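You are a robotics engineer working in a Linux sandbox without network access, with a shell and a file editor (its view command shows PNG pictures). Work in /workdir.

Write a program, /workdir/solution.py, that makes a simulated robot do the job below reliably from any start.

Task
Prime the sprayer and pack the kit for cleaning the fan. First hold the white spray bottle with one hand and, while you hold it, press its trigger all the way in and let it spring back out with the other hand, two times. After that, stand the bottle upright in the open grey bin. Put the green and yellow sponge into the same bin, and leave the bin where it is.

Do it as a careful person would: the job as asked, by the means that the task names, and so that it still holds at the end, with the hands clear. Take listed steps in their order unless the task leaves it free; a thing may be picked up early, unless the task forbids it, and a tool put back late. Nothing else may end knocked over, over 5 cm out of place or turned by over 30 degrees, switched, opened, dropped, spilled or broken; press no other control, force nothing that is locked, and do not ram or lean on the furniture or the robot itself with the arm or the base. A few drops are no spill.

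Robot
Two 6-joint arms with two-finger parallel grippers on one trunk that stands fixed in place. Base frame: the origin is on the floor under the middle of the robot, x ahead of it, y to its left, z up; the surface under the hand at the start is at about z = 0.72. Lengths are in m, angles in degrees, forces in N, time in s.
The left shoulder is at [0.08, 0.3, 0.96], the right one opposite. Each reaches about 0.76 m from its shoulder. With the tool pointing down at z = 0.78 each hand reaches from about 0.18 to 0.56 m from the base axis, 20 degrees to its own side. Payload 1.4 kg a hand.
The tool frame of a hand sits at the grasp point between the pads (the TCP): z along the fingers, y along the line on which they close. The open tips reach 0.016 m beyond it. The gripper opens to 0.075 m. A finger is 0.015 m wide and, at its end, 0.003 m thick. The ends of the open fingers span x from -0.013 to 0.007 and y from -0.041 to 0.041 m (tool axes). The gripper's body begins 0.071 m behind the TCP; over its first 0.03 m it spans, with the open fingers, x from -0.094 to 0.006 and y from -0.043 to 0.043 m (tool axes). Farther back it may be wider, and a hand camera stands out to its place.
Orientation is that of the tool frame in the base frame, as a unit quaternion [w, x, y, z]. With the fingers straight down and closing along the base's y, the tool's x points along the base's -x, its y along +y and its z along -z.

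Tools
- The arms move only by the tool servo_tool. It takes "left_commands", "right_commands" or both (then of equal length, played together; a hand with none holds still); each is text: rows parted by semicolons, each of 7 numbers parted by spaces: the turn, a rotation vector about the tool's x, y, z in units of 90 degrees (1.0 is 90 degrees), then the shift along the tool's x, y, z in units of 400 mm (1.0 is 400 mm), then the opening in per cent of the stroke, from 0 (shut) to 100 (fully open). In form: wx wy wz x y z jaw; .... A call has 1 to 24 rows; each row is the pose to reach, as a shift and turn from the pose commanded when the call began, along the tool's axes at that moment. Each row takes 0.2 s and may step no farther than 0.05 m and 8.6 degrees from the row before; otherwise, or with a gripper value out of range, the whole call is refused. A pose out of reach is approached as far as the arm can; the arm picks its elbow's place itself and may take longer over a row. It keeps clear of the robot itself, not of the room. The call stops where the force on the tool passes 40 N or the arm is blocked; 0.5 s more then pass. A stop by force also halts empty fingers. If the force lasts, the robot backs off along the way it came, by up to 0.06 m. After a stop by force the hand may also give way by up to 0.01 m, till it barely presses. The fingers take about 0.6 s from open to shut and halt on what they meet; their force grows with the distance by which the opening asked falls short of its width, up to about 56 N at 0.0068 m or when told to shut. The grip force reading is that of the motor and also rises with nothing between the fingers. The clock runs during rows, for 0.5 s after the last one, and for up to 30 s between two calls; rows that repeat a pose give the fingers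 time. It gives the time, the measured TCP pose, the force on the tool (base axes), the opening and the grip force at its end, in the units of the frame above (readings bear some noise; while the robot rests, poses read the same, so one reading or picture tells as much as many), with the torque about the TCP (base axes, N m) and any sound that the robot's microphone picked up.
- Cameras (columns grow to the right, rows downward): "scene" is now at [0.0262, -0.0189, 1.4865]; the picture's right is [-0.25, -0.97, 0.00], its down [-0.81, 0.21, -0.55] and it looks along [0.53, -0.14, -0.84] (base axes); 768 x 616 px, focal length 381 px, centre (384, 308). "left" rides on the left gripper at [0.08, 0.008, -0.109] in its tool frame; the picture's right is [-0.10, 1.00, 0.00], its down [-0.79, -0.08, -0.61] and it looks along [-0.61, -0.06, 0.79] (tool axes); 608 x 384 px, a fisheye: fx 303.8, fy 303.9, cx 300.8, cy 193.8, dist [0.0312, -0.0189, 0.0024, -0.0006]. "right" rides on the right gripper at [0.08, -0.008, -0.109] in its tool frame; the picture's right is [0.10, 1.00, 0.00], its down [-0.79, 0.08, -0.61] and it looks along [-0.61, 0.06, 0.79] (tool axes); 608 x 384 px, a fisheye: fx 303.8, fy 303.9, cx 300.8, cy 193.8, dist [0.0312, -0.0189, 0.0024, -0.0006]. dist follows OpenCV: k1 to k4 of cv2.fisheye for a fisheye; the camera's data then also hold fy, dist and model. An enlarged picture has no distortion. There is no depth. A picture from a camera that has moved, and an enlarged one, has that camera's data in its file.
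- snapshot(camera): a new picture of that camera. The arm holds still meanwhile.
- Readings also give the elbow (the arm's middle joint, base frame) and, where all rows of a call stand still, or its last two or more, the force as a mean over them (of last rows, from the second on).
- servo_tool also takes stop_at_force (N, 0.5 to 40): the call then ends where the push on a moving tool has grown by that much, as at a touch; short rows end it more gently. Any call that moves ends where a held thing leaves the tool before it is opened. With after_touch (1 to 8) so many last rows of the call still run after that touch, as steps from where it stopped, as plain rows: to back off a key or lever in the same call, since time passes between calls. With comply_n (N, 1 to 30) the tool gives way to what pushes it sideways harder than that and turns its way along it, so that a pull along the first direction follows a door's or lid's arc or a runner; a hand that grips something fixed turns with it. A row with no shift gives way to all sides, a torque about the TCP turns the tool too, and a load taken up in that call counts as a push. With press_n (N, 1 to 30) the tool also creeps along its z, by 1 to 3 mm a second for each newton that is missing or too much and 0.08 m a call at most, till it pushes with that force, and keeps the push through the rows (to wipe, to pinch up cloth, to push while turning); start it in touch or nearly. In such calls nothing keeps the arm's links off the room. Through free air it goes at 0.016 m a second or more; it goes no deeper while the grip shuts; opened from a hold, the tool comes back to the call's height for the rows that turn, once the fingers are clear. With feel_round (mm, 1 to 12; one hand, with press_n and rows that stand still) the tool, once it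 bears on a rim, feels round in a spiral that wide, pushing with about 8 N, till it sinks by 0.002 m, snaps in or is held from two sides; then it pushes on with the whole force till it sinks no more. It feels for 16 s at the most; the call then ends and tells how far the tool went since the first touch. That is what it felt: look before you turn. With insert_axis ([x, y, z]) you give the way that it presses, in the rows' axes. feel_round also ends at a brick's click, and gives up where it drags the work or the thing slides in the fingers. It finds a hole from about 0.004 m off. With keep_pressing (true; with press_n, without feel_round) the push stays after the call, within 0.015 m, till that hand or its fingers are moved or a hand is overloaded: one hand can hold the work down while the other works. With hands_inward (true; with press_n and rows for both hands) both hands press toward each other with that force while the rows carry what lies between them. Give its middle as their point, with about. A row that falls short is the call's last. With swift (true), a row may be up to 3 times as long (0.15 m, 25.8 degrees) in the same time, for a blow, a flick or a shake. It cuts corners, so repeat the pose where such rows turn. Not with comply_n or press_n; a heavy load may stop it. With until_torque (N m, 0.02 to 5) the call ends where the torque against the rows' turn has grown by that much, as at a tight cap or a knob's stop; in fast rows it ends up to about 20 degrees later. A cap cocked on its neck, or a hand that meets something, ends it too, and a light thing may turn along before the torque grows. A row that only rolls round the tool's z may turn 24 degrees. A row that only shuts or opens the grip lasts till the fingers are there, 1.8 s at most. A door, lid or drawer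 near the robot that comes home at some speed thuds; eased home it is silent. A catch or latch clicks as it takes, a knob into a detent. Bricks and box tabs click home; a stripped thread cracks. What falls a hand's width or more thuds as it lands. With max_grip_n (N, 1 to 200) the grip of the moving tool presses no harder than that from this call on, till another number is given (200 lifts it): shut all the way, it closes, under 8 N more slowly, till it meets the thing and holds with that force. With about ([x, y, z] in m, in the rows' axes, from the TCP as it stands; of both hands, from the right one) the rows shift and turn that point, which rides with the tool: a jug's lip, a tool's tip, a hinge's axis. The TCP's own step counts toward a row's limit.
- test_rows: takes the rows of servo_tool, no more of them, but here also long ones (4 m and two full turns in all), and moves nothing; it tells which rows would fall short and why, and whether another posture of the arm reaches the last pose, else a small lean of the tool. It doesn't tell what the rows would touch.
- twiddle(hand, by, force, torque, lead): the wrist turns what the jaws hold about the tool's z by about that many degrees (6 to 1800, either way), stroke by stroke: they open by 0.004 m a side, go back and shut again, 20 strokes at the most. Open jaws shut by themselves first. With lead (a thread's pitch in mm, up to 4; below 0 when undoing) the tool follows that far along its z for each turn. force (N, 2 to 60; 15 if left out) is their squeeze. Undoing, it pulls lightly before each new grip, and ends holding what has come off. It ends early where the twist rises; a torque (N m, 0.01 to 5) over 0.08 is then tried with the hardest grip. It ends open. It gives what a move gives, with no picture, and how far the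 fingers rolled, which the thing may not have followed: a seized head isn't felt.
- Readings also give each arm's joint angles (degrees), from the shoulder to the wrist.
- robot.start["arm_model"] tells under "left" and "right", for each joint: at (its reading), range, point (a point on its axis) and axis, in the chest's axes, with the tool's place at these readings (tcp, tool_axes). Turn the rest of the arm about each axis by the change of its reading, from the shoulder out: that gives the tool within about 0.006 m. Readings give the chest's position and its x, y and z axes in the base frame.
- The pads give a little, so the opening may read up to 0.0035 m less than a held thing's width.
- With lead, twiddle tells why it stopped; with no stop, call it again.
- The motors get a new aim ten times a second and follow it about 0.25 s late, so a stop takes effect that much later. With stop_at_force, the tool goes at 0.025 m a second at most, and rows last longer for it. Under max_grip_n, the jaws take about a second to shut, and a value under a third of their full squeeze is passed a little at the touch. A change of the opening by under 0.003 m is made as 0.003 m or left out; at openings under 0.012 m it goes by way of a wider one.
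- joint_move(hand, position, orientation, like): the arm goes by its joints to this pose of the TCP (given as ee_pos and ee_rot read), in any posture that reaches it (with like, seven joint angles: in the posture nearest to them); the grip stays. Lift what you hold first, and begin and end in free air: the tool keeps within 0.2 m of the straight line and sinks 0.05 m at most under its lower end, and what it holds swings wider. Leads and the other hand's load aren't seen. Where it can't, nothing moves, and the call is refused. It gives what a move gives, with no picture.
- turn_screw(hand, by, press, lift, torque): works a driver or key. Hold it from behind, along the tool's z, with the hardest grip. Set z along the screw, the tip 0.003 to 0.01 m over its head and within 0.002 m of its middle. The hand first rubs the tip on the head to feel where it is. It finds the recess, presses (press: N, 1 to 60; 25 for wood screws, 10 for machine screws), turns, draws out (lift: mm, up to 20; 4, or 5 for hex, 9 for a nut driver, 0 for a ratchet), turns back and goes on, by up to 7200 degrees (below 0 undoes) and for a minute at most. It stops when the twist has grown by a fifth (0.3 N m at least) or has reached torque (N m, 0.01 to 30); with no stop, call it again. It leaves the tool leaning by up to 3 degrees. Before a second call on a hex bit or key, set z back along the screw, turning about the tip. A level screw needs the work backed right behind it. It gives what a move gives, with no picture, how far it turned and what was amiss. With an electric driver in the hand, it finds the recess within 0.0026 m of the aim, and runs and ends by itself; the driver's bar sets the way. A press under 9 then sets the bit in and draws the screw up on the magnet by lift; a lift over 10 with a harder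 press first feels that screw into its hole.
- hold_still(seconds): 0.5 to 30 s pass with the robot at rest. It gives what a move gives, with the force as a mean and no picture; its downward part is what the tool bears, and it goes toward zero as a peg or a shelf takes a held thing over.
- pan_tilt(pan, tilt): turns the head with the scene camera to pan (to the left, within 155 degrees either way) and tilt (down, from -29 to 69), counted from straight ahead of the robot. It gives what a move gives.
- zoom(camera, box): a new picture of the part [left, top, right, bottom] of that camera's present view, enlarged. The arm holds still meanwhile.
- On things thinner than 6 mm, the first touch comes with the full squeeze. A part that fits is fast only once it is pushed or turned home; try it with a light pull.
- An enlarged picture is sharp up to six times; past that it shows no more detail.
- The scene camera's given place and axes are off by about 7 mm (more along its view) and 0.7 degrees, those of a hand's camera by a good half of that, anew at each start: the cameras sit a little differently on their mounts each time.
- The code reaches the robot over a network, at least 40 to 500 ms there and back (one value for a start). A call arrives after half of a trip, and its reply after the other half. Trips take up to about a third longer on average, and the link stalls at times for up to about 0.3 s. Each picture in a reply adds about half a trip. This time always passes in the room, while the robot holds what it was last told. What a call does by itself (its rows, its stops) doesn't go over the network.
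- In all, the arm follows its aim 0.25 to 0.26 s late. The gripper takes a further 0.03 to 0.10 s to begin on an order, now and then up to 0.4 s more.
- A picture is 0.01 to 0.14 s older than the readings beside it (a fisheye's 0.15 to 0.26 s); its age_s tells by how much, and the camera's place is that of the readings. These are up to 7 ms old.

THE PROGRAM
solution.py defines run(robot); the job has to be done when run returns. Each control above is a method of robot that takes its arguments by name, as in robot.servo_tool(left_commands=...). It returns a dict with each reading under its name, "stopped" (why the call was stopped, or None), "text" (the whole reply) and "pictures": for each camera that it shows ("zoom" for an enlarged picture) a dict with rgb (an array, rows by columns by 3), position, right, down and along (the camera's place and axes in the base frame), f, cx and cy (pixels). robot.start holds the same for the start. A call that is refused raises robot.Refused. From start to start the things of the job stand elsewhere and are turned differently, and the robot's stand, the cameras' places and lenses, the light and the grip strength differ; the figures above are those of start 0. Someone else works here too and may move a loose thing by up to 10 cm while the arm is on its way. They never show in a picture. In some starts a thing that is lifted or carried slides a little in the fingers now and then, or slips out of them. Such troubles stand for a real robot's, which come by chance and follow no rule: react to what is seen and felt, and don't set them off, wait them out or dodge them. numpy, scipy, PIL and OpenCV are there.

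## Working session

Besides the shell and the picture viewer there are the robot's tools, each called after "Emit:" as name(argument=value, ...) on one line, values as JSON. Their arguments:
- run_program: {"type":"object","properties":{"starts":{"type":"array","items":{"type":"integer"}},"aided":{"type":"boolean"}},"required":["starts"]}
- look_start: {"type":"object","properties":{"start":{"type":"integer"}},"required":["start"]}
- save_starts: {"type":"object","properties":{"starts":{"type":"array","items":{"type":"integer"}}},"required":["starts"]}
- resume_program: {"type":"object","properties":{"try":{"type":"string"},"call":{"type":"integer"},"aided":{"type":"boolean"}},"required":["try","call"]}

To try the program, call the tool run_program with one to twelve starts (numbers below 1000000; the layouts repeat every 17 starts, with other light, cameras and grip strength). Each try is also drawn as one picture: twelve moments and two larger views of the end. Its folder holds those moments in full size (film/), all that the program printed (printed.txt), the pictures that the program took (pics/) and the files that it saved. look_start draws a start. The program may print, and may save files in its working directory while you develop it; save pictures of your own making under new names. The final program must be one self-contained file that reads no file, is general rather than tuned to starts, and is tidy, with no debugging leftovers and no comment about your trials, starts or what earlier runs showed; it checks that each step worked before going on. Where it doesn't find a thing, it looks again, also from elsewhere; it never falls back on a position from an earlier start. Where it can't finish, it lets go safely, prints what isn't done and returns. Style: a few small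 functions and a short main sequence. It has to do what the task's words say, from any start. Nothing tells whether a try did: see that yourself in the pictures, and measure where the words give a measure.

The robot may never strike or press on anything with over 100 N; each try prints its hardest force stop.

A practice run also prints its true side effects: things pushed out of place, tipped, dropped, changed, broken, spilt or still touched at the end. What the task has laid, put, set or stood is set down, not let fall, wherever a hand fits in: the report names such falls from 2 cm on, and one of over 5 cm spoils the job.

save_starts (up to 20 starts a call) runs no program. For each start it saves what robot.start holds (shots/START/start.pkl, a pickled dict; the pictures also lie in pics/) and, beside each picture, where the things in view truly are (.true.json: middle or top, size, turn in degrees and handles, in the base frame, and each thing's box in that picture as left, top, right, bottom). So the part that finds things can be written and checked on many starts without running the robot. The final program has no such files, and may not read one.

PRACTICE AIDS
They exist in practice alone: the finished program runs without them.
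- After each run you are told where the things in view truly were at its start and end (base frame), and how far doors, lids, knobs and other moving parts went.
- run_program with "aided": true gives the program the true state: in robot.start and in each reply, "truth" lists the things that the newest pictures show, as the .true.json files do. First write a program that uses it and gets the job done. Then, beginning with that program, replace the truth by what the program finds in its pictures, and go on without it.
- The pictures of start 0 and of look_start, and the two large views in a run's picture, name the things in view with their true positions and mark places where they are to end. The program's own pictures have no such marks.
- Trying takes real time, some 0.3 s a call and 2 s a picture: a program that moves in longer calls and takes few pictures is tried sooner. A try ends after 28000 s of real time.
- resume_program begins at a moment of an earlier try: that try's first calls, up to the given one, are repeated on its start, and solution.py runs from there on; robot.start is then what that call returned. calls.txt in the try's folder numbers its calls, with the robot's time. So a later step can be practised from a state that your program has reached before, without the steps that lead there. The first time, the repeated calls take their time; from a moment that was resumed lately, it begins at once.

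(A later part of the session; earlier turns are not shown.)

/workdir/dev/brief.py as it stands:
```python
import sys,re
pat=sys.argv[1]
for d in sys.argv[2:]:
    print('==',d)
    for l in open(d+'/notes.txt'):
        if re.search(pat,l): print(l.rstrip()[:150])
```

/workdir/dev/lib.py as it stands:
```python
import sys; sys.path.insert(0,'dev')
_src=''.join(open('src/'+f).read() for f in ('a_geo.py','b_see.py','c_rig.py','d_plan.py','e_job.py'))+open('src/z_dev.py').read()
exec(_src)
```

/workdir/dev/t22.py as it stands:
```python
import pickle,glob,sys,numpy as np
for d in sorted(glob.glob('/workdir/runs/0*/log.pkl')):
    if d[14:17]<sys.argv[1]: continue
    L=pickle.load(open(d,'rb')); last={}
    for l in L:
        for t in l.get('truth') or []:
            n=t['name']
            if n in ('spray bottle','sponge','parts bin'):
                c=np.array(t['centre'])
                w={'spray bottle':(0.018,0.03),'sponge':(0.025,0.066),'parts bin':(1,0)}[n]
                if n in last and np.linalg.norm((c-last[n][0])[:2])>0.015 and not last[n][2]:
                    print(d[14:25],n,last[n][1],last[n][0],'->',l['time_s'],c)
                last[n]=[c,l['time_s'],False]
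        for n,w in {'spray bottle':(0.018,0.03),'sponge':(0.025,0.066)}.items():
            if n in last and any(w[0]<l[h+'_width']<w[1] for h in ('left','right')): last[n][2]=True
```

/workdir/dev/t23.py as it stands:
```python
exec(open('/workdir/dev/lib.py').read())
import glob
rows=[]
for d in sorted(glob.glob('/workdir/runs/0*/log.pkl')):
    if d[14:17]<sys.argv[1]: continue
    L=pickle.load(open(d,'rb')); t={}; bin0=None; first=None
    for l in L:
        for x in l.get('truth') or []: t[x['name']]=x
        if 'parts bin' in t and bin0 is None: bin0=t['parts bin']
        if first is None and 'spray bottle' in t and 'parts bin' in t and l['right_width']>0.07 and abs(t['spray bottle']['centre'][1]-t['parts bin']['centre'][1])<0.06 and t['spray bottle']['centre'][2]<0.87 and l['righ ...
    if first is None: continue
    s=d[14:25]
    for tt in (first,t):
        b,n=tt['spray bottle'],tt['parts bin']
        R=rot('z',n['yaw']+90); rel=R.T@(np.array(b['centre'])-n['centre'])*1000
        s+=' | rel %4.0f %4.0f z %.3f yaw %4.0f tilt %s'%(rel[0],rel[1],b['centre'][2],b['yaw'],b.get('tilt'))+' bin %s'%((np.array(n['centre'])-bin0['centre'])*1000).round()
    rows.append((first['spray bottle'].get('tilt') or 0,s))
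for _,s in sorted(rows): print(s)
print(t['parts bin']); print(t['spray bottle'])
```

```bash
cd /workdir && ls && wc -l src/* && python dev/brief.py 'TROUBLE|STOP|RESYNC|CLING' runs/032_* | head -50; python dev/t23.py 032; python dev/t22.py 032
```

```text
build.py
dev
pics
runs
shots
solution.py
src
start0
tmp
  205 src/a_geo.py
  234 src/b_see.py
  198 src/c_rig.py
  173 src/d_plan.py
  253 src/e_job.py
   56 src/z_dev.py
 1119 total
== runs/032_start21
 41.1 STOP left stopped in row 12 (left hand): the held thing left the tool; the commanded pose is now the measured one
 41.1 TROUBLE stopped in row 12 (left hand): the held thing left the tool; the commanded pose is now the measured one
== runs/032_start29
== runs/032_start30
== runs/032_start31
 35.5 STOP left stopped in row 9 (left hand): the held thing left the tool; the commanded pose is now the measured one
 35.5 TROUBLE stopped in row 9 (left hand): the held thing left the tool; the commanded pose is now the measured one
== runs/032_start32
130.9 TROUBLE the bin is not where it was
== runs/032_start33
== runs/032_start34
== runs/032_start35
127.4 TROUBLE the bin is not where it was
162.6 STOP right stopped in row 9 (right hand): the held thing left the tool; the commanded pose is now the measured one
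162.6 TROUBLE stopped in row 9 (right hand): the held thing left the tool; the commanded pose is now the measured one
191.6 STOP right stopped in row 9 (right hand): the held thing left the tool; the commanded pose is now the measured one
191.6 TROUBLE stopped in row 9 (right hand): the held thing left the tool; the commanded pose is now the measured one
== runs/032_start36
== runs/032_start37
 74.7 TROUBLE the bottle may have been moved
== runs/032_start38
== runs/032_start39
032_start21 | rel   41   15 z 0.859 yaw  176 tilt 0 bin [ 1.  0. -1.] | rel   41   16 z 0.859 yaw  173 tilt 0 bin [-3.  4. -2.]
032_start37 | rel   36    4 z 0.859 yaw -179 tilt 0 bin [ 1.  0. -1.] | rel   38    3 z 0.859 yaw  178 tilt 0 bin [ 0.  4. -2.]
032_start38 | rel   40   25 z 0.859 yaw  176 tilt 0 bin [ 1.  0. -1.] | rel   43   24 z 0.859 yaw  172 tilt 0 bin [-5. 10. -2.]
032_start30 | rel   25    7 z 0.860 yaw    0 tilt 1 bin [ 1.  0. -1.] | rel   32    6 z 0.859 yaw    0 tilt 0 bin [-7.  4. -2.]
032_start31 | rel   41    9 z 0.860 yaw  180 tilt 1 bin [ 1.  0. -1.] | rel   42    8 z 0.860 yaw -180 tilt 1 bin [ 0.  0. -1.]
032_start32 | rel   34   -2 z 0.859 yaw    2 tilt 1 bin [ 1.  0. -1.] | rel   34   -2 z 0.859 yaw    2 tilt 1 bin [ 1.  0. -1.]
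032_start35 | rel   35   -1 z 0.860 yaw   -3 tilt 1 bin [ 1.  0. -1.] | rel   35   -2 z 0.860 yaw   -3 tilt 1 bin [ 1.  0. -1.]
032_start39 | rel   20  -14 z 0.860 yaw    1 tilt 1 bin [ 0.  0. -1.] | rel   33  -18 z 0.861 yaw   -2 tilt 2 bin [-3. -1.  1.]
032_start29 | rel   39   -9 z 0.861 yaw    1 tilt 2 bin [ 1.  0. -1.] | rel   39   -8 z 0.861 yaw    1 tilt 2 bin [ 1.  0. -1.]
032_start34 | rel   41   18 z 0.861 yaw  179 tilt 2 bin [ 0.  1. -1.] | rel   46   21 z 0.859 yaw  179 tilt 0 bin [-4.  3. -2.]
032_start33 | rel   44   -3 z 0.862 yaw  179 tilt 4 bin [ 1.  0. -1.] | rel   44   -3 z 0.862 yaw  179 tilt 4 bin [ 1.  0. -1.]
032_start36 | rel   51    6 z 0.862 yaw  179 tilt 4 bin [ 1.  0. -1.] | rel   51    6 z 0.862 yaw  180 tilt 4 bin [ 1. -1. -1.]
{'name': 'parts bin', 'centre': [0.596, -0.191, 0.785], 'size': [0.15, 0.235, 0.125], 'yaw': -89.0, 'tilt': 2, 'foot_top_z': [0.72, 0.851], 'handles': [[0.482, -0.192, 0.787]]}
{'name': 'spray bottle', 'centre': [0.629, -0.208, 0.861], 'size': [0.111, 0.058, 0.27], 'yaw': -2.0, 'tilt': 2, 'foot_top_z': [0.725, 0.997]}
032_start34 sponge 237.3 [ 0.483 -0.326  0.74 ] -> 239.2 [ 0.486 -0.309  0.74 ]
032_start39 sponge 211.2 [ 0.533 -0.187  0.757] -> 217.9 [ 0.532 -0.211  0.742]
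```

```bash
cd /workdir && cat build.py && python build.py final && wc solution.py && sed -n 1,400p solution.py
```

```text
import sys, re
parts = ['a_geo.py', 'b_see.py', 'c_rig.py', 'd_plan.py', 'e_job.py']
src = ''.join(open('src/' + f).read() for f in parts)
if len(sys.argv) > 1 and sys.argv[1] == 'final':
    src = ''.join(l for l in src.splitlines(True) if '#DEV' not in l)
else:
    for extra in sys.argv[1:]:
        src += '\n' + open(extra).read()
    src += open('src/z_dev.py').read()
open('solution.py', 'w').write(src)
compile(src, 'solution.py', 'exec')
print(len(src.splitlines()), 'lines')
1032 lines
 1032  5826 44310 solution.py
"""Prime the spray bottle with two hands, stand it in the grey bin and add the sponge."""
from collections import namedtuple
from contextlib import suppress
from itertools import product

import cv2
import numpy as np
from scipy.spatial.transform import Rotation

SIDE = {'left': 1, 'right': -1}
TABLE = 0.72


class Trouble(Exception):
    """A step did not work."""


# ------------------------------------------------------------------ geometry

def frame(position, R=np.eye(3)):
    T = np.eye(4)
    T[:3, :3], T[:3, 3] = R, position
    return T


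def rot(axis, degrees):
    c, s = np.cos(np.radians(degrees)), np.sin(np.radians(degrees))
    i, j = {'x': (1, 2), 'y': (2, 0), 'z': (0, 1)}[axis]
    R = np.eye(3)
    R[i, i], R[j, j], R[j, i], R[i, j] = c, c, s, -s
    return R


def turn(vector):
    return Rotation.from_rotvec(vector, degrees=True).as_matrix()


def tool_rot(heading, pitch):
    """The tool points along heading and pitch degrees down; it closes sideways, its camera below."""
    return rot('z', heading) @ rot('y', 90 + pitch)


def point(T, p):
    return np.asarray(p) @ T[:3, :3].T + T[:3, 3]


def shifted(T, shift):
    return frame(T[:3, 3] + shift, T[:3, :3])


def raised(T, height):
    return shifted(T, [0, 0, height])


def backed(T, distance):
    return T @ frame([0, 0, -distance])


def spun(T, degrees):
    return T @ frame([0, 0, 0], rot('z', degrees))


def wrap(degrees):
    return (degrees + 180) % 360 - 180


def yaw(T):
    return np.degrees(np.arctan2(T[1, 0], T[0, 0]))


def upright(T, about):
    return frame(point(T, about), rot('z', yaw(T))) @ frame(-about)


def ramp(value, zero, one):
    return np.clip((value - zero) / (one - zero), 0, 1)


def gap(A, B):
    """Shift and turn from pose A to pose B, in A's axes."""
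    D = np.linalg.inv(A) @ B
    return D[:3, 3], Rotation.from_matrix(D[:3, :3]).as_rotvec(degrees=True)


def steps(A, B, length, angle):
    shift, twist = gap(A, B)
    return max(np.linalg.norm(shift) / length, np.linalg.norm(twist) / angle)


def between(A, B, part):
    shift, twist = gap(A, B)
    return A @ frame(shift * part, turn(twist * part))


def line(A, B, length=0.03, angle=6.0):
    n = int(steps(A, B, length, angle)) + 1
    return [between(A, B, k / n) for k in range(1, n + 1)]


def smooth(corners, pace):
    """Poses along a chain of corners, starting and ending slowly."""
    marks = np.cumsum([0] + [steps(A, B, pace, 250 * pace) + 1e-6 for A, B in zip(corners, corners[1:])])
    time = np.linspace(0, 1, int(marks[-1]) + 4)[1:]
    parts = np.interp(marks[-1] * (time - 0.1 * np.sin(2 * np.pi * time)), marks, range(len(marks)))
    legs = np.minimum(parts.astype(int), len(corners) - 2)
    return [between(corners[k], corners[k + 1], part - k) for k, part in zip(legs, parts)]


# ------------------------------------------------------------------ the arms

UPPER, FORE, FORE_UP, WRIST, HAND, OFFSET = 0.264, 0.245, 0.06, 0.074, 0.1663, 0.044
LOWEST = np.array([-120, -88, 22, -88, -88, -118])
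HIGHEST = np.array([120, 118, 170, 88, 88, 118])
STIFFNESS = np.array([80, 70, 80, 10.5, 10.5, 10.5])  # N m per radian
STRAIN_LIMIT = 0.085


def first_joint(hand):
    return np.array([0.06, 0.3 * SIDE[hand], 0.96])


def joints(hand, q):
    """A point on each joint's axis, the axes, and the tool's pose."""
    A = rot('z', q[0])
    shoulder = first_joint(hand) + A @ [0.02, 0, 0]
    elbow = shoulder + A @ rot('y', q[1]) @ [0, 0, UPPER]
    wrist = elbow + A @ rot('y', q[1] + q[2] - 90) @ [FORE, 0, FORE_UP]
    B = A @ rot('y', q[1] + q[2] + q[3] - 90)
    knuckle = wrist + B @ [WRIST, 0, 0]
    R = B @ rot('z', q[4]) @ rot('y', 90) @ rot('z', q[5])
    points = np.array([first_joint(hand), shoulder, elbow, wrist, knuckle, knuckle])
    axes = np.array([A[:, 2], A[:, 1], A[:, 1], A[:, 1], B[:, 2], R[:, 2]])
    return points, axes, frame(knuckle + R @ [OFFSET, 0, HAND], R)


def fk(hand, q):
    return joints(hand, q)[2]


def ik(hand, T):
    """Joint angles for a tool pose; beyond the reach the arm comes out stretched."""
    x, y, z = point(T, [-OFFSET, 0, -HAND]) - first_joint(hand)
    swing = np.degrees(np.arctan2(y, x))
    M = rot('z', -swing) @ T[:3, :3]
    bend = np.degrees(np.arcsin(np.clip(M[1, 2], -1, 1)))
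    pitch = np.arctan2(-M[2, 2], M[0, 2])
    N = (rot('y', np.degrees(pitch)) @ rot('z', bend) @ rot('y', 90)).T @ M
    out, up = np.hypot(x, y) - 0.02 - WRIST * np.cos(pitch), z + WRIST * np.sin(pitch)
    fore = np.hypot(FORE, FORE_UP)
    fold = np.arccos(np.clip((out ** 2 + up ** 2 - UPPER ** 2 - fore ** 2) / (2 * UPPER * fore), -1, 1))
    lean = np.degrees(np.arctan2(out, up) - np.arctan2(fore * np.sin(fold), UPPER + fore * np.cos(fold)))
    elbow = np.degrees(fold + np.arctan2(FORE_UP, FORE))
    roll = np.degrees(np.arctan2(N[1, 0], N[0, 0]))
    return np.array([swing, lean, elbow, wrap(np.degrees(pitch) + 90 - lean - elbow), bend, roll])


def slack(q):
    """Degrees left to each joint's nearer limit."""
    return np.minimum(q - LOWEST, HIGHEST - q)


def sag(hand, q, load):
    """By how much the soft joints must be commanded ahead to bear a weight at the tool."""
    points, axes, T = joints(hand, q)
    return np.degrees(load * np.cross(axes, T[:3, 3] - points)[:, 2] / STIFFNESS)


def strain(hand, T, load=0.0):
    """Cost of a pose: its sag in metres, more near a joint's limit, infinite beyond it."""
    q = ik(hand, T)
    led = q + sag(hand, q, load)
    least = min(slack(q).min(), slack(led).min())
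    if least < 3:
        return np.inf
    return np.linalg.norm((fk(hand, led) - T)[:3, 3]) + 0.02 * ramp(least, 20, 3)


def in_reach(hand, T, load, most):
    """The pose, drawn toward the robot by up to so many centimetres if the arm would have to overstretch."""
    poses = [shifted(T, [-0.01 * k, 0, 0]) for k in range(most + 1)]
    return next((pose for pose in poses if strain(hand, pose, load) < STRAIN_LIMIT), poses[-1])


def home(hand):
    return frame([0.24, 0.48 * SIDE[hand], 1.10], tool_rot(45 * SIDE[hand], 30))


def way_home(hand, T):
    """Up, with the hand levelled as far as the joints demand; then the arm folds and swings to its own side."""
    path = [T]
    out, across, up = rot('z', ik(hand, T)[0]).T
    while T[2, 3] < 1.095:
        needed = np.clip(slack(ik(hand, T)).min(), -5, 8) - 0.01
        options = [frame(T[:3, 3] + 0.02 * up - inward * out, turn(-level * across) @ T[:3, :3])
                   for inward in (0, 0.01, -0.01, 0.025) for level in (0, 2, 4, 6, 9, 12, -4)]
        T = next((option for option in options if slack(ik(hand, option)).min() > needed), None)
        if T is None:
            break
        path += line(path[-1], T)
    first, last = ik(hand, path[-1]), ik(hand, home(hand))
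    for part in np.linspace(0, 1, 200):
        pose = fk(hand, first + (last - first) * np.r_[part ** 2, [1 - (1 - part) ** 2] * 5])
        if steps(path[-1], pose, 0.032, 6.5) > 1:
            path.append(pose)
    return path + [home(hand)]


# ------------------------------------------------------------------ shapes and colours
# A shape is a list of convex solids (corners in m, share of the thing's colour) or a plane that parts two shapes.

Split = namedtuple('Split', 'axis at low high')
Thing = namedtuple('Thing', 'name shape colour white centre radius yaws size weight')
FULL_PULL = 20


def box(xs, ys, zs):
    return np.array(list(product(xs, ys, zs))) / 1000


def slab(profile, half_width):
    return np.array([(x, y, z) for x, z in profile for y in (-half_width, half_width)]) / 1000


def drum(radius, low, high):
    around = np.linspace(0, 2 * np.pi, 24, endpoint=False)
    return np.array([(radius * np.cos(a), radius * np.sin(a), z) for a in around for z in (low, high)]) / 1000


def back_to_front(shape, eye):
    if not isinstance(shape, Split):
        return shape
    far, near = (shape.low, shape.high) if eye[shape.axis] > shape.at / 1000 else (shape.high, shape.low)
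    return back_to_front(far, eye) + back_to_front(near, eye)


def sprayer_shape(pull=0):
    """The bottle's top, with x toward the nozzle and the trigger pulled by so many degrees."""
    blade = [(34, 243.5), (41, 243.5), (48.5, 217.5), (45, 217.5)], [(45, 217.5), (48.5, 217.5), (45, 196), (42.5, 196)]
    pivot = np.array([0.038, 0, 0.248])
    trigger = [(point(frame(pivot, rot('y', pull)), slab(part, 6.7) - pivot), 1) for part in blade]
    column = Split(2, 204, [(drum(15.5, 190, 204), 0)], [(drum(16.5, 204, 223), 1), (drum(10.5, 223, 236), 1)])
    head = [(slab([(-20, 235.5), (12, 235.5), (45, 246), (45, 270), (-20, 270)], 13.3), 0)]
    tail = [(slab([(-42, 226.5), (-35, 225), (-20, 235.5), (-20, 270), (-29, 263)], 13.3), 0)]
    nozzle = [(box((45, 59.5), (-8.2, 8.2), (251, 264)), 1)]
    return Split(0, -20, tail, Split(2, 240, Split(0, 18, column, trigger), Split(0, 45, head, nozzle)))


def sponge_shape():
    return [(np.vstack([box((-46, 46), (-28, 28), (0, 32)), box((-43, 43), (-31, 31), (0, 32))]), 1)]


def bin_shape():
    walls, opening = box((-115, 115), (-73, 73), (0, 126)), box((-117, 117), (-74, 74), (126,))
    front, label = box((-116,), (-73, 73), (15, 126)), box((-117,), (-48, 48), (30, 56))
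    return [(walls, 0.5), (opening, 1), (front, 1), (label, 0)]


def finger_shape():
    sections = [((-4, 7), 3, 16), ((-35, 7), 12, -20), ((-63, 7), 26, -52)]
    return [(np.vstack([box(xs, (side * 37.5, side * (37.5 + thick)), (z,)) for xs, thick, z in sections[k:k + 2]]), 1)
            for side in (1, -1) for k in (0, 1)]


def whole_bottle_shape():
    body = np.vstack([box((-52, 52), (-31, 31), (0, 150)), box((-20, 20), (-17, 17), (200,))])
    return [(body, 1), (box((-42, 60), (-16, 16), (195, 272)), 1)]


def limb_shape(chain):
    cube = box((-45, 45), (-45, 45), (-45, 45))
    return [(np.vstack([cube + near, cube + far]), 1) for near, far in zip(chain, chain[1:])]


def teal(r, g, b):
    return ramp(1 - 2 * (r + 0.03) / (g + b + 0.06), 0.12, 0.28) * ramp((b + 0.01) / (g + 0.01), 0.78, 0.87)


def green_or_yellow(r, g, b):
    green = ramp((g - r) / (g + 0.05), 0.07, 0.17) * ramp((g - b) / (g + 0.05), 0.03, 0.07)
    yellow = ramp((g - b) / (g + 0.05), 0.2, 0.34) * ramp(g / (r + 0.01), 0.65, 0.75)
    return np.maximum(green, yellow) * ramp(g, 0.04, 0.09)


def grey(r, g, b):
    bluish = ramp((b - r) / (b + r + 0.05), 0.015, 0.045) * ramp(g, 0.95, 0.85)
    return np.maximum(bluish, ramp(g, 0.5, 0.4) * ramp(b / (r + 0.01), 0.75, 0.85))


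def black(r, g, b):
    return ramp(g, 0.7, 0.5) * ramp(r / (g + 0.02), 1.7, 1.3)


BOTTLE = Thing('bottle', sprayer_shape(), teal, 85, np.array([0.015, 0, 0.23]), 0.075, range(0, 360, 15),
               np.array([0.11, 0.058, 0.27]), 8.0)
SPONGE = Thing('sponge', sponge_shape(), green_or_yellow, 60, np.array([0, 0, 0.015]), 0.08, range(0, 180, 15),
               np.array([0.09, 0.06, 0.032]), 0.0)
BIN = Thing('bin', bin_shape(), grey, 55, np.array([0, 0, 0.08]), 0.2, range(-80, 91, 10),
            np.array([0.235, 0.15, 0.128]), None)
PLATE = Thing('base plate', None, None, None, None, None, None, np.array([0.36, 0.82, 0.86]), None)
FINGERS = Thing('fingers', finger_shape(), black, 50, np.array([0.035, 0, 0.016]), 0.06, None, None, None)


# ------------------------------------------------------------------ vision

def project(picture, points):
    x, y, z = (np.dot(points - np.array(picture['position']), picture[axis]) for axis in ('right', 'down', 'along'))
    scale = 1 / np.maximum(z, 1e-3)
    if picture.get('model') == 'fisheye':
        off = np.hypot(x, y) + 1e-12
        angle = np.arctan2(off, z)
        scale = angle * np.polyval([*picture['dist'][::-1], 1], angle ** 2) / off
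    return np.stack([picture['cx'] + picture['f'] * scale * x,
                     picture['cy'] + picture.get('fy', picture['f']) * scale * y], -1)


class View:
    """A square, undistorted cut of a picture, centred on a point."""

    def __init__(self, picture, centre, radius, n):
        self.eye, self.n = np.array(picture['position']), n
        distance = np.linalg.norm(centre - self.eye)
        self.f = distance * n / 2 / radius
        along = (centre - self.eye) / distance
        right = np.cross(picture['down'], along)
        right /= np.linalg.norm(right)
        self.R = np.c_[right, np.cross(along, right), along]
        grid = np.stack(np.meshgrid(range(n), range(n)), -1)
        source = (project(picture, self.eye + self.rays(grid)) - 0.5).astype(np.float32)
        shrink = np.linalg.norm(source[n // 2, n // 2 + 1] - source[n // 2, n // 2])
        rgb = cv2.GaussianBlur(picture['rgb'].astype(np.float32), (0, 0), np.clip(0.4 * shrink, 0.6, 4))
        self.rgb = cv2.remap(rgb, source, None, cv2.INTER_LINEAR)
        self.valid = ((source >= 0) & (source <= np.array(rgb.shape[1::-1]) - 1)).all(-1).astype(np.float32)

    def rays(self, pixels):
        xy = (np.asarray(pixels) - (self.n - 1) / 2) / self.f
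        return np.concatenate([xy, np.ones_like(xy[..., :1])], -1) @ self.R.T

    def at_height(self, pixel, z):
        ray = self.rays(pixel)
        return self.eye + ray * (z - self.eye[2]) / min(ray[2], -0.05)

    def mask(self, thing):
        """Where the thing's colour shows, judged against the brightest part of the cut."""
        pixels = self.rgb[self.valid > 0]
        if len(pixels) == 0:
            return self.valid
        level = pixels.min(1)
        white = np.median(pixels[level >= np.percentile(level, thing.white)], 0) + 1
        return (thing.colour(*np.moveaxis(self.rgb / white, -1, 0)) * self.valid).astype(np.float32)

    def draw(self, shape, T, outline=False):
        fine = np.zeros((3 * self.n, 3 * self.n), np.uint8)
        for corners, share in back_to_front(shape, point(np.linalg.inv(T), self.eye)):
            p = (point(T, corners) - self.eye) @ self.R
            pixels = 3 * (self.f * p[:, :2] / np.maximum(p[:, 2:], 0.01) + self.n / 2) - 0.5
            hull = cv2.convexHull(np.round(16 * pixels).astype(np.int32))
            cv2.fillConvexPoly(fine, hull, 255 if outline else int(255 * share), shift=4)
        return cv2.resize(fine, (self.n, self.n), interpolation=cv2.INTER_AREA).astype(np.float32) / 255


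def blur(image, width):
    return cv2.GaussianBlur(image, (0, 0), width)


def descend(misfit, spread, step):
    """Gauss-Newton on a difference picture, coarse to fine; spread is how far each number may be off."""
    x, free = np.zeros(len(spread)), np.flatnonzero(spread)
    for width in (5, 2.5, 1):
        def residual(v):
            return np.r_[blur(misfit(v), width).ravel(), v[free] / spread[free]]
        now = residual(x)
        for _ in range(5):
            slopes = np.stack([(residual(x + d) - residual(x - d)) / (2 * d.sum()) for d in np.diag(step)[free]], 1)
            move = np.zeros_like(x)
            move[free] = -np.linalg.solve(slopes.T @ slopes, slopes.T @ now)
            then, trial = min(((residual(x + k * move), x + k * move) for k in (0.4, 1, 2)), key=lambda t: t[0] @ t[0])
            gain = 1 - (then @ then) / (now @ now + 1e-9)
            if gain > 0:
                now, x = then, trial
            if gain < 0.01:
                break
    return x


def match(picture, thing, poses, level):
    """The best of some poses with one centre, slid over the picture (on its level, or across the view)."""
    centre = point(poses[0], thing.centre)
    view = View(picture, centre, 1.7 * thing.radius, 102)
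    seen, found = blur(view.mask(thing), 1), []
    for T in poses:
        drawn = blur(view.draw(thing.shape, T), 1)[21:-21, 21:-21]
        miss, _, corner, _ = cv2.minMaxLoc(cv2.matchTemplate(seen, drawn, cv2.TM_SQDIFF))
        pixel = np.add(corner, 29.5)
        across = view.eye + view.rays(pixel) * np.linalg.norm(centre - view.eye)
        place = view.at_height(pixel, centre[2]) if level else across
        found.append((miss / ((drawn ** 2).sum() + 1), shifted(T, place - centre)))
    return min(found, key=lambda f: f[0])


ON_TABLE = np.array([0.03, 0.03, 0, 0, 0, 15])
```

```bash
cd /workdir && sed -n 400,740p solution.py
```

```text
ON_TABLE = np.array([0.03, 0.03, 0, 0, 0, 15])
FROM_HAND = np.array([0.03, 0.03, 0.03, 1.5, 1.5, 3])
ON_HAND = np.array([0.004, 0.004, 0.004, 0, 0, 0])


def fit(picture, thing, T, spread, screens=()):
    """The pose near T at which the shape covers its colour best, and the overlap from 0 to 1.

    What lies behind the screens (shapes with their poses) is left out.
    """
    view = View(picture, point(T, thing.centre), thing.radius, 120)
    seen = view.mask(thing)
    for shape, pose in screens:
        view.valid *= 1 - view.draw(shape, pose, outline=True)
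    seen *= view.valid

    def nudged(x):
        return T @ frame(thing.centre + x[:3], turn(x[3:])) @ frame(-thing.centre)

    step = np.r_[[thing.radius / 80] * 3, 1.5, 1.5, 1.5]
    best = nudged(descend(lambda x: view.draw(thing.shape, nudged(x)) * view.valid - seen, spread, step))
    drawn = view.draw(thing.shape, best)
    near = cv2.dilate(view.draw(thing.shape, best, outline=True), np.ones((9, 9))) * view.valid
    overlap = (np.minimum(drawn, seen) * near).sum() / ((np.maximum(drawn, seen) * near).sum() + 10)
    return best, overlap


def search(picture, thing):
    """Likely poses of the thing on the table before the robot, best first."""
    z = TABLE + thing.centre[2]
    wide = View(picture, np.array([0.48, 0.03, z]), 0.6, 400)
    _, _, stats, middles = cv2.connectedComponentsWithStats((wide.mask(thing) > 0.5).astype(np.uint8))
    found = []
    for k in 1 + np.argsort(-stats[1:, cv2.CC_STAT_AREA])[:25]:
        p = wide.at_height(middles[k], z)
        if p[0] > 0.12 and np.hypot(*p[:2]) < 0.9 and stats[k, cv2.CC_STAT_AREA] > (30 * thing.radius) ** 2:
            poses = [frame(p, rot('z', a)) @ frame(-thing.centre) for a in thing.yaws]
            found.append(match(picture, thing, poses, level=True))
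    return [T for miss, T in sorted(found, key=lambda f: f[0])[:3] if miss < 0.7]


# ------------------------------------------------------------------ moving and looking

class Rig:
    """The robot, with what each hand is asked for (goal) and what its motors are told (aim)."""

    def __init__(self, robot):
        self.robot, self.state = robot, robot.start
        self.goal = {hand: self.pose(hand) for hand in SIDE}
        self.aim = dict(self.goal)
        self.trim = {hand: np.zeros(6) for hand in SIDE}
        self.load = {hand: 0.0 for hand in SIDE}
        self.jaw = {hand: 100 for hand in SIDE}
        self.mount = {hand: (0.8, np.zeros(3)) for hand in SIDE}
        self.held, self.places, self.tried, self.relays = {}, {}, [], []
        self.bench, self.presses = None, 0

    def pose(self, hand):
        w, x, y, z = self.state[hand + '_ee_rot']
        return frame(self.state[hand + '_ee_pos'], Rotation.from_quat([x, y, z, w]).as_matrix())

    def width(self, hand):
        return self.state[hand + '_width']

    def command(self, hand, T, load):
        q = ik(hand, T)
        q += sag(hand, q, load) + self.trim[hand]
        q[3:] = np.clip(q[3:], LOWEST[3:] + 1.5, HIGHEST[3:] - 1.5)
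        return fk(hand, q)

    def start_afresh(self, hand):
        """A stop tells the motors of both arms to stay where they are; an arm out of reach stays as far as it got."""
        self.goal[hand], self.trim[hand] = self.pose(hand), np.zeros(6)
        if self.state['stopped']:
            self.aim, self.load[hand] = {side: self.pose(side) for side in SIDE}, 0.0
        else:
            self.aim[hand] = self.command(hand, self.goal[hand], self.load[hand])

    def move(self, hand, path, loads=None, **options):
        """Follow a path of poses while bearing the loads."""
        loads = [self.load[hand]] * len(path) if loads is None else loads
        least = min(-8, slack(ik(hand, self.goal[hand])).min() - 1)
        if any(slack(ik(hand, T)).min() < least for T in path):
            raise Trouble(f'the {hand} arm cannot go that way')
        rows = [self.aim[hand]]
        for T, load in zip(path, loads):
            rows += line(rows[-1], self.command(hand, T, load), 0.046, 8)
        self.goal[hand], self.load[hand] = path[-1], loads[-1]
        for k in range(1, len(rows), 24):
            gaps = [gap(self.aim[hand], T) for T in rows[k:k + 24]]
            text = '; '.join(' '.join(f'{v:.5f}' for v in (*(w / 90), *(d / 0.4), self.jaw[hand])) for d, w in gaps)
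            try:
                self.state = self.robot.servo_tool(**{hand + '_commands': text}, **options)
            except self.robot.Refused as why:
                raise Trouble(why)
            self.aim[hand] = rows[k:k + 24][-1]
            why = self.state['stopped'] or next((key for key in self.state if 'out of reach' in key), None)
            if why:
                self.start_afresh(hand)
                raise Trouble(why)

    def glide(self, hand, *corners, pace=0.018):
        self.move(hand, smooth([self.goal[hand], *corners], pace))

    def settle(self, hand, within=0.003):
        """Work off what friction and sag have left between the goal and the reading."""
        for _ in range(3):
            if steps(self.goal[hand], self.pose(hand), within, 2) < 1:
                break
            lag = ik(hand, self.goal[hand]) - ik(hand, self.pose(hand))
            self.trim[hand] = np.clip(self.trim[hand] + 0.9 * lag, -2, 2)
            self.move(hand, [self.goal[hand]] * 2)

    def grip(self, hand, jaw, force=200):
        self.jaw[hand] = jaw
        self.move(hand, [self.goal[hand]] * (4 if force == 200 else 7), max_grip_n=force)

    def come(self, hand, T):
        """From home to a pose, arriving from above."""
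        self.move(hand, way_home(hand, T)[::-1])

    def leave(self, hand, back=0.0):
        """Draw back along the fingers and go home."""
        for _ in range(3):
            start = backed(self.goal[hand], back)
            self.trim[hand] = np.zeros(6)
            with suppress(Trouble):
                self.move(hand, line(self.goal[hand], start, 0.018) + way_home(hand, start)[1:])
                if steps(self.aim[hand], self.pose(hand), 0.01, 2) > 1:
                    self.aim[hand] = self.pose(hand)
                return
            back = 0.02
        raise Trouble(f'the {hand} hand is caught')

    def look_ahead(self, pan, tilt):
        if np.abs(np.subtract(self.state['head pan, tilt'], (pan, tilt))).max() > 2:
            self.state = self.robot.pan_tilt(pan=pan, tilt=tilt)

    def picture(self, camera):
        reply = self.robot.snapshot(camera=camera)
        return reply['pictures'][camera]

    def hand_picture(self, hand):
        """The camera's place is corrected by where the open fingertips have shown most clearly."""
        T, picture = self.pose(hand), self.picture(hand)
        if self.jaw[hand] == 100:
            seen, overlap = fit(picture, FINGERS, T, ON_HAND)
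            if overlap > self.mount[hand][0]:
                self.mount[hand] = overlap, gap(T, seen)[0]
        return dict(picture, position=picture['position'] - T[:3, :3] @ self.mount[hand][1])

    def close_up(self, picture, thing, T):
        centre = point(T, thing.centre)
        u, v = project(picture, centre)
        half = max(52, 1.3 * thing.radius * picture['f'] / np.dot(centre - picture['position'], picture['along']))
        rows, columns = picture['rgb'].shape[:2]
        u, v = np.clip(u, half, columns - half), np.clip(v, half, rows - half)
        cut = np.clip([u - half, v - half, u + half, v + half], 0, [columns, rows, columns, rows])
        return self.robot.zoom(camera='scene', box=[int(edge) for edge in cut])['pictures']['zoom']


HEAD_VIEWS = [(5, 56), (-22, 52), (30, 52), (5, 42)]


def screens_of_bin(rig):
    """What may hide a part of the bin from the head's camera: the right arm, the bottle and the sponge."""
    points, _, tool = joints('right', ik('right', rig.pose('right')))
    outlines = {'bottle': whole_bottle_shape(), 'sponge': SPONGE.shape}
    things = [(outlines[name], T) for name, T in rig.places.items() if name in outlines]
    return [(limb_shape([*points[1:5], tool[:3, 3]]), np.eye(4)), *things]


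def locate(rig, picture, thing):
    """Note the thing's place if it shows in the picture of the head's camera."""
    screens = screens_of_bin(rig) if thing is BIN else []
    for guess in search(picture, thing):
        T, overlap = fit(rig.close_up(picture, thing, guess), thing, guess, ON_TABLE, screens)
        half_hidden = rig.bench is not None and distance(BIN, rig.bench, point(T, thing.centre)) == 0
        if overlap > (0.5 if half_hidden or thing is BOTTLE else 0.65):
            rig.places[thing.name] = T
            return


def survey(rig, *needed):
    """Find the things afresh, turning the head till the bin and the needed ones have shown."""
    rig.places = {}
    for view in HEAD_VIEWS:
        rig.look_ahead(*view)
        picture = rig.picture('scene')
        for thing in (BOTTLE, SPONGE, BIN):
            if thing.name not in rig.places:
                locate(rig, picture, thing)
        missing = [thing.name for thing in (BIN, *needed) if thing.name not in rig.places]
        if not missing:
            rig.bench = rig.places['bin'] if rig.bench is None else rig.bench
            return
    raise Trouble(f'the {missing[0]} is not to be seen standing on the table')


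def check_bin(rig):
    T = rig.places['bin']
    seen, overlap = fit(rig.close_up(rig.picture('scene'), BIN, T), BIN, T, ON_TABLE, screens_of_bin(rig))
    if overlap < 0.5 or steps(T, seen, 0.025, 10) > 1:
        raise Trouble('the bin is not where it was')


def sight(rig, hand, thing, T):
    """The thing's pose near T, as the hand's camera sees it; a thing that no hand holds stands upright."""
    picture = rig.hand_picture(hand)
    seen, overlap = fit(picture, thing, match(picture, thing, [T], level=False)[1], FROM_HAND)
    moved = point(seen, thing.centre) - point(T, thing.centre)
    if overlap < 0.5 or np.linalg.norm(moved) > 0.045:
        raise Trouble(f'the {thing.name} is not where it was')
    return seen if rig.held else upright(seen, thing.centre)


def trigger_seen_off(rig, T, pull):
    """Whether the left camera clearly shows the trigger at another angle than this one."""
    picture, overlaps = rig.hand_picture('left'), {}
    for angle in (0, FULL_PULL / 2, FULL_PULL):
        model = BOTTLE._replace(shape=sprayer_shape(angle))
        S, overlaps[angle] = fit(picture, model, match(picture, model, [T], level=False)[1], FROM_HAND)
    return max(overlaps.values()) > max(0.5, overlaps[pull] + 0.03)


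# ------------------------------------------------------------------ planning

HAND_BALLS = np.array([  # x, y, z and radius in the tool's frame
    *((x, side * y, z, r) for side in (1, -1) for x, y, z, r in
      [(0, 0.039, 0.008, 0.008), (-0.015, 0.044, -0.025, 0.018), (-0.02, 0.042, -0.05, 0.022), (-0.06, 0.042, -0.05, 0.022)]),
    (-0.044, 0, -0.085, 0.055), (-0.044, 0, -0.13, 0.045), (0.04, 0, -0.115, 0.012), (0.085, 0, -0.12, 0.02)])
STANDOFF, HOLD_HEIGHT, CARRY_HEIGHT = 0.10, 0.025, 0.04
BOTTLE_BERTH, BIN_FRONT = np.array([0.042, -0.004, 0]), -0.111


def distance(thing, T, points):
    """From points to the box round a thing."""
    beyond = np.abs(point(np.linalg.inv(T), points) - [0, 0, thing.size[2] / 2]) - thing.size / 2
    return np.linalg.norm(np.maximum(beyond, 0), axis=-1)


def others(rig, thing):
    seen = [(t, rig.places[t.name]) for t in (BIN, BOTTLE, SPONGE) if t is not thing and t.name in rig.places]
    return seen + [(PLATE, np.eye(4))]


def hand_room(hand, T, obstacles):
    """The least distance of the hand and forearm from the obstacles."""
    elbow, wrist, knuckle = joints(hand, ik(hand, T))[0][2:5]
    centres = np.vstack([point(T, HAND_BALLS[:, :3]), knuckle, np.linspace(wrist, elbow, 4)])
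    radii = np.r_[HAND_BALLS[:, 3], [0.045] * 5]
    return min((distance(thing, place, centres) - radii).min() for thing, place in obstacles)


def foot_room(thing, T, obstacles):
    """The least distance of the thing's foot from the obstacles."""
    rim = np.array(list(product((-0.5, -0.25, 0, 0.25, 0.5), (-0.5, 0, 0.5), (0.02,)))) * thing.size
    return min(distance(other, place, point(T, rim)).min() for other, place in obstacles)


def way_room(rig, thing, T, spot):
    return min(foot_room(thing, between(T, spot, part), others(rig, thing)) for part in np.linspace(0.2, 1, 7))


def grips(thing, final):
    """Tool poses in the thing's frame, across the bottle's head or the sponge's width, from either end."""
    if thing is BOTTLE:
        height, pitches = 0.253, (30, 35, 40, 45)
    else:
        height, pitches = 0.023, (53, 58) if final else (55, 65, 75, 85)
    return [frame([0, 0, height], tool_rot(end, pitch)) for end in (0, 180) for pitch in pitches]


def effort(rig, hand, thing, T):
    """Cost of taking up or setting down the thing with the tool at T; more where that was tried in vain."""
    cost = max(strain(hand, raised(T, CARRY_HEIGHT), thing.weight), strain(hand, T), strain(hand, backed(T, STANDOFF)))
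    if cost == np.inf:
        return cost
    cost += 0.01 * ramp(min(ik(hand, pose)[2] for pose in (T, backed(T, STANDOFF))), 55, 30)
    cost += 0.012 * sum(ramp(steps(T, pose, 0.05, 15), 1, 0) for side, pose in rig.tried if side == hand)
    room = min(hand_room(hand, backed(T, back), others(rig, thing)) for back in np.linspace(0, STANDOFF, 4))
    return cost + 0.03 * ramp(room, 0.04, 0.012) if room > 0.012 else np.inf


def viewpoint(rig, hand, thing, T, grip):
    """The grip itself, or one swung aside where the bottle's white tail would hide its collar from the camera."""
    if thing is not BOTTLE or grip[0, 2] < 0.3:
        return grip
    views = [(effort(rig, hand, thing, T @ view) - abs(aside) / 800 + abs(ik(hand, T @ view)[4]) / 5000, view)
             for aside in (50, -50, 38, -38, 26, -26) for view in [frame(grip[:3, 3], tool_rot(aside, 30))]]
    return min(views, key=lambda option: option[0])[1]


def pinch_grip(T):
    """Where the left hand, coming from its own side, has the trigger and the collar between its fingers."""
    side = np.sign(point(np.linalg.inv(T), first_joint('left'))[1])
    return frame([0.0155, 0.007 * side, 0.196], tool_rot(-90 * side, 0))


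def in_bin(rig, thing):
    """The thing's place in the bin's frame, or None if it is outside."""
    p = gap(rig.places['bin'], rig.places[thing.name])[0]
    return p if (np.abs(p[:2]) < BIN.size[:2] / 2).all() else None


def sponge_berth(rig):
    """Midway between the bin's front wall and the bottle."""
    bottle = in_bin(rig, BOTTLE)[0] - BOTTLE.size[0] / 2
    return rig.places['bin'] @ frame([np.clip((BIN_FRONT + bottle) / 2, -0.062, -0.05), 0.002, 0])


def lengthwise(place, grip):
    """The held thing's pose at a place, with the fingers pointing along the place's x."""
    return spun(place, 0 if grip[0, 2] > 0 else 180)


def way_in(place, grip):
    """Tool poses for the held bottle: high beside the bin, over its middle, and just above its far end."""
    stations = [((-0.04, 0.135, 0.16), 8), ((-0.04, -0.008, 0.16), 5), (BOTTLE_BERTH + [0, 0, HOLD_HEIGHT], 1)]
    return [in_reach('right', lengthwise(place @ frame(p), grip) @ grip, BOTTLE.weight, most) for p, most in stations]


def way_over(rig, hand, thing, start, end, spot):
    """Corners for carrying the thing low over the table, a little higher where something lies in the way."""
    height = CARRY_HEIGHT + 0.03 * (way_room(rig, thing, rig.places[thing.name], spot) < 0.015)
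    high = [in_reach(hand, raised(between(start, end, part), height), thing.weight, 4) for part in (0, 0.5, 1)]
    return [raised(start, HOLD_HEIGHT), *high, raised(end, HOLD_HEIGHT)]


def passable(rig, hand, thing, start, grip, spot):
    corners = way_over(rig, hand, thing, start, spot @ grip, spot)
    return all(strain(hand, T, thing.weight) < 0.11 for T in smooth(corners, 0.04))


def final_grip(rig, thing, T):
    """The right hand's best grip for the rest of the job, with the cost of taking it."""
    options = []
    for grip in grips(thing, final=True):
        cost = later = effort(rig, 'right', thing, T @ grip)
        if thing is SPONGE:
            later += 0.1 * abs(grip[2, 2])
```

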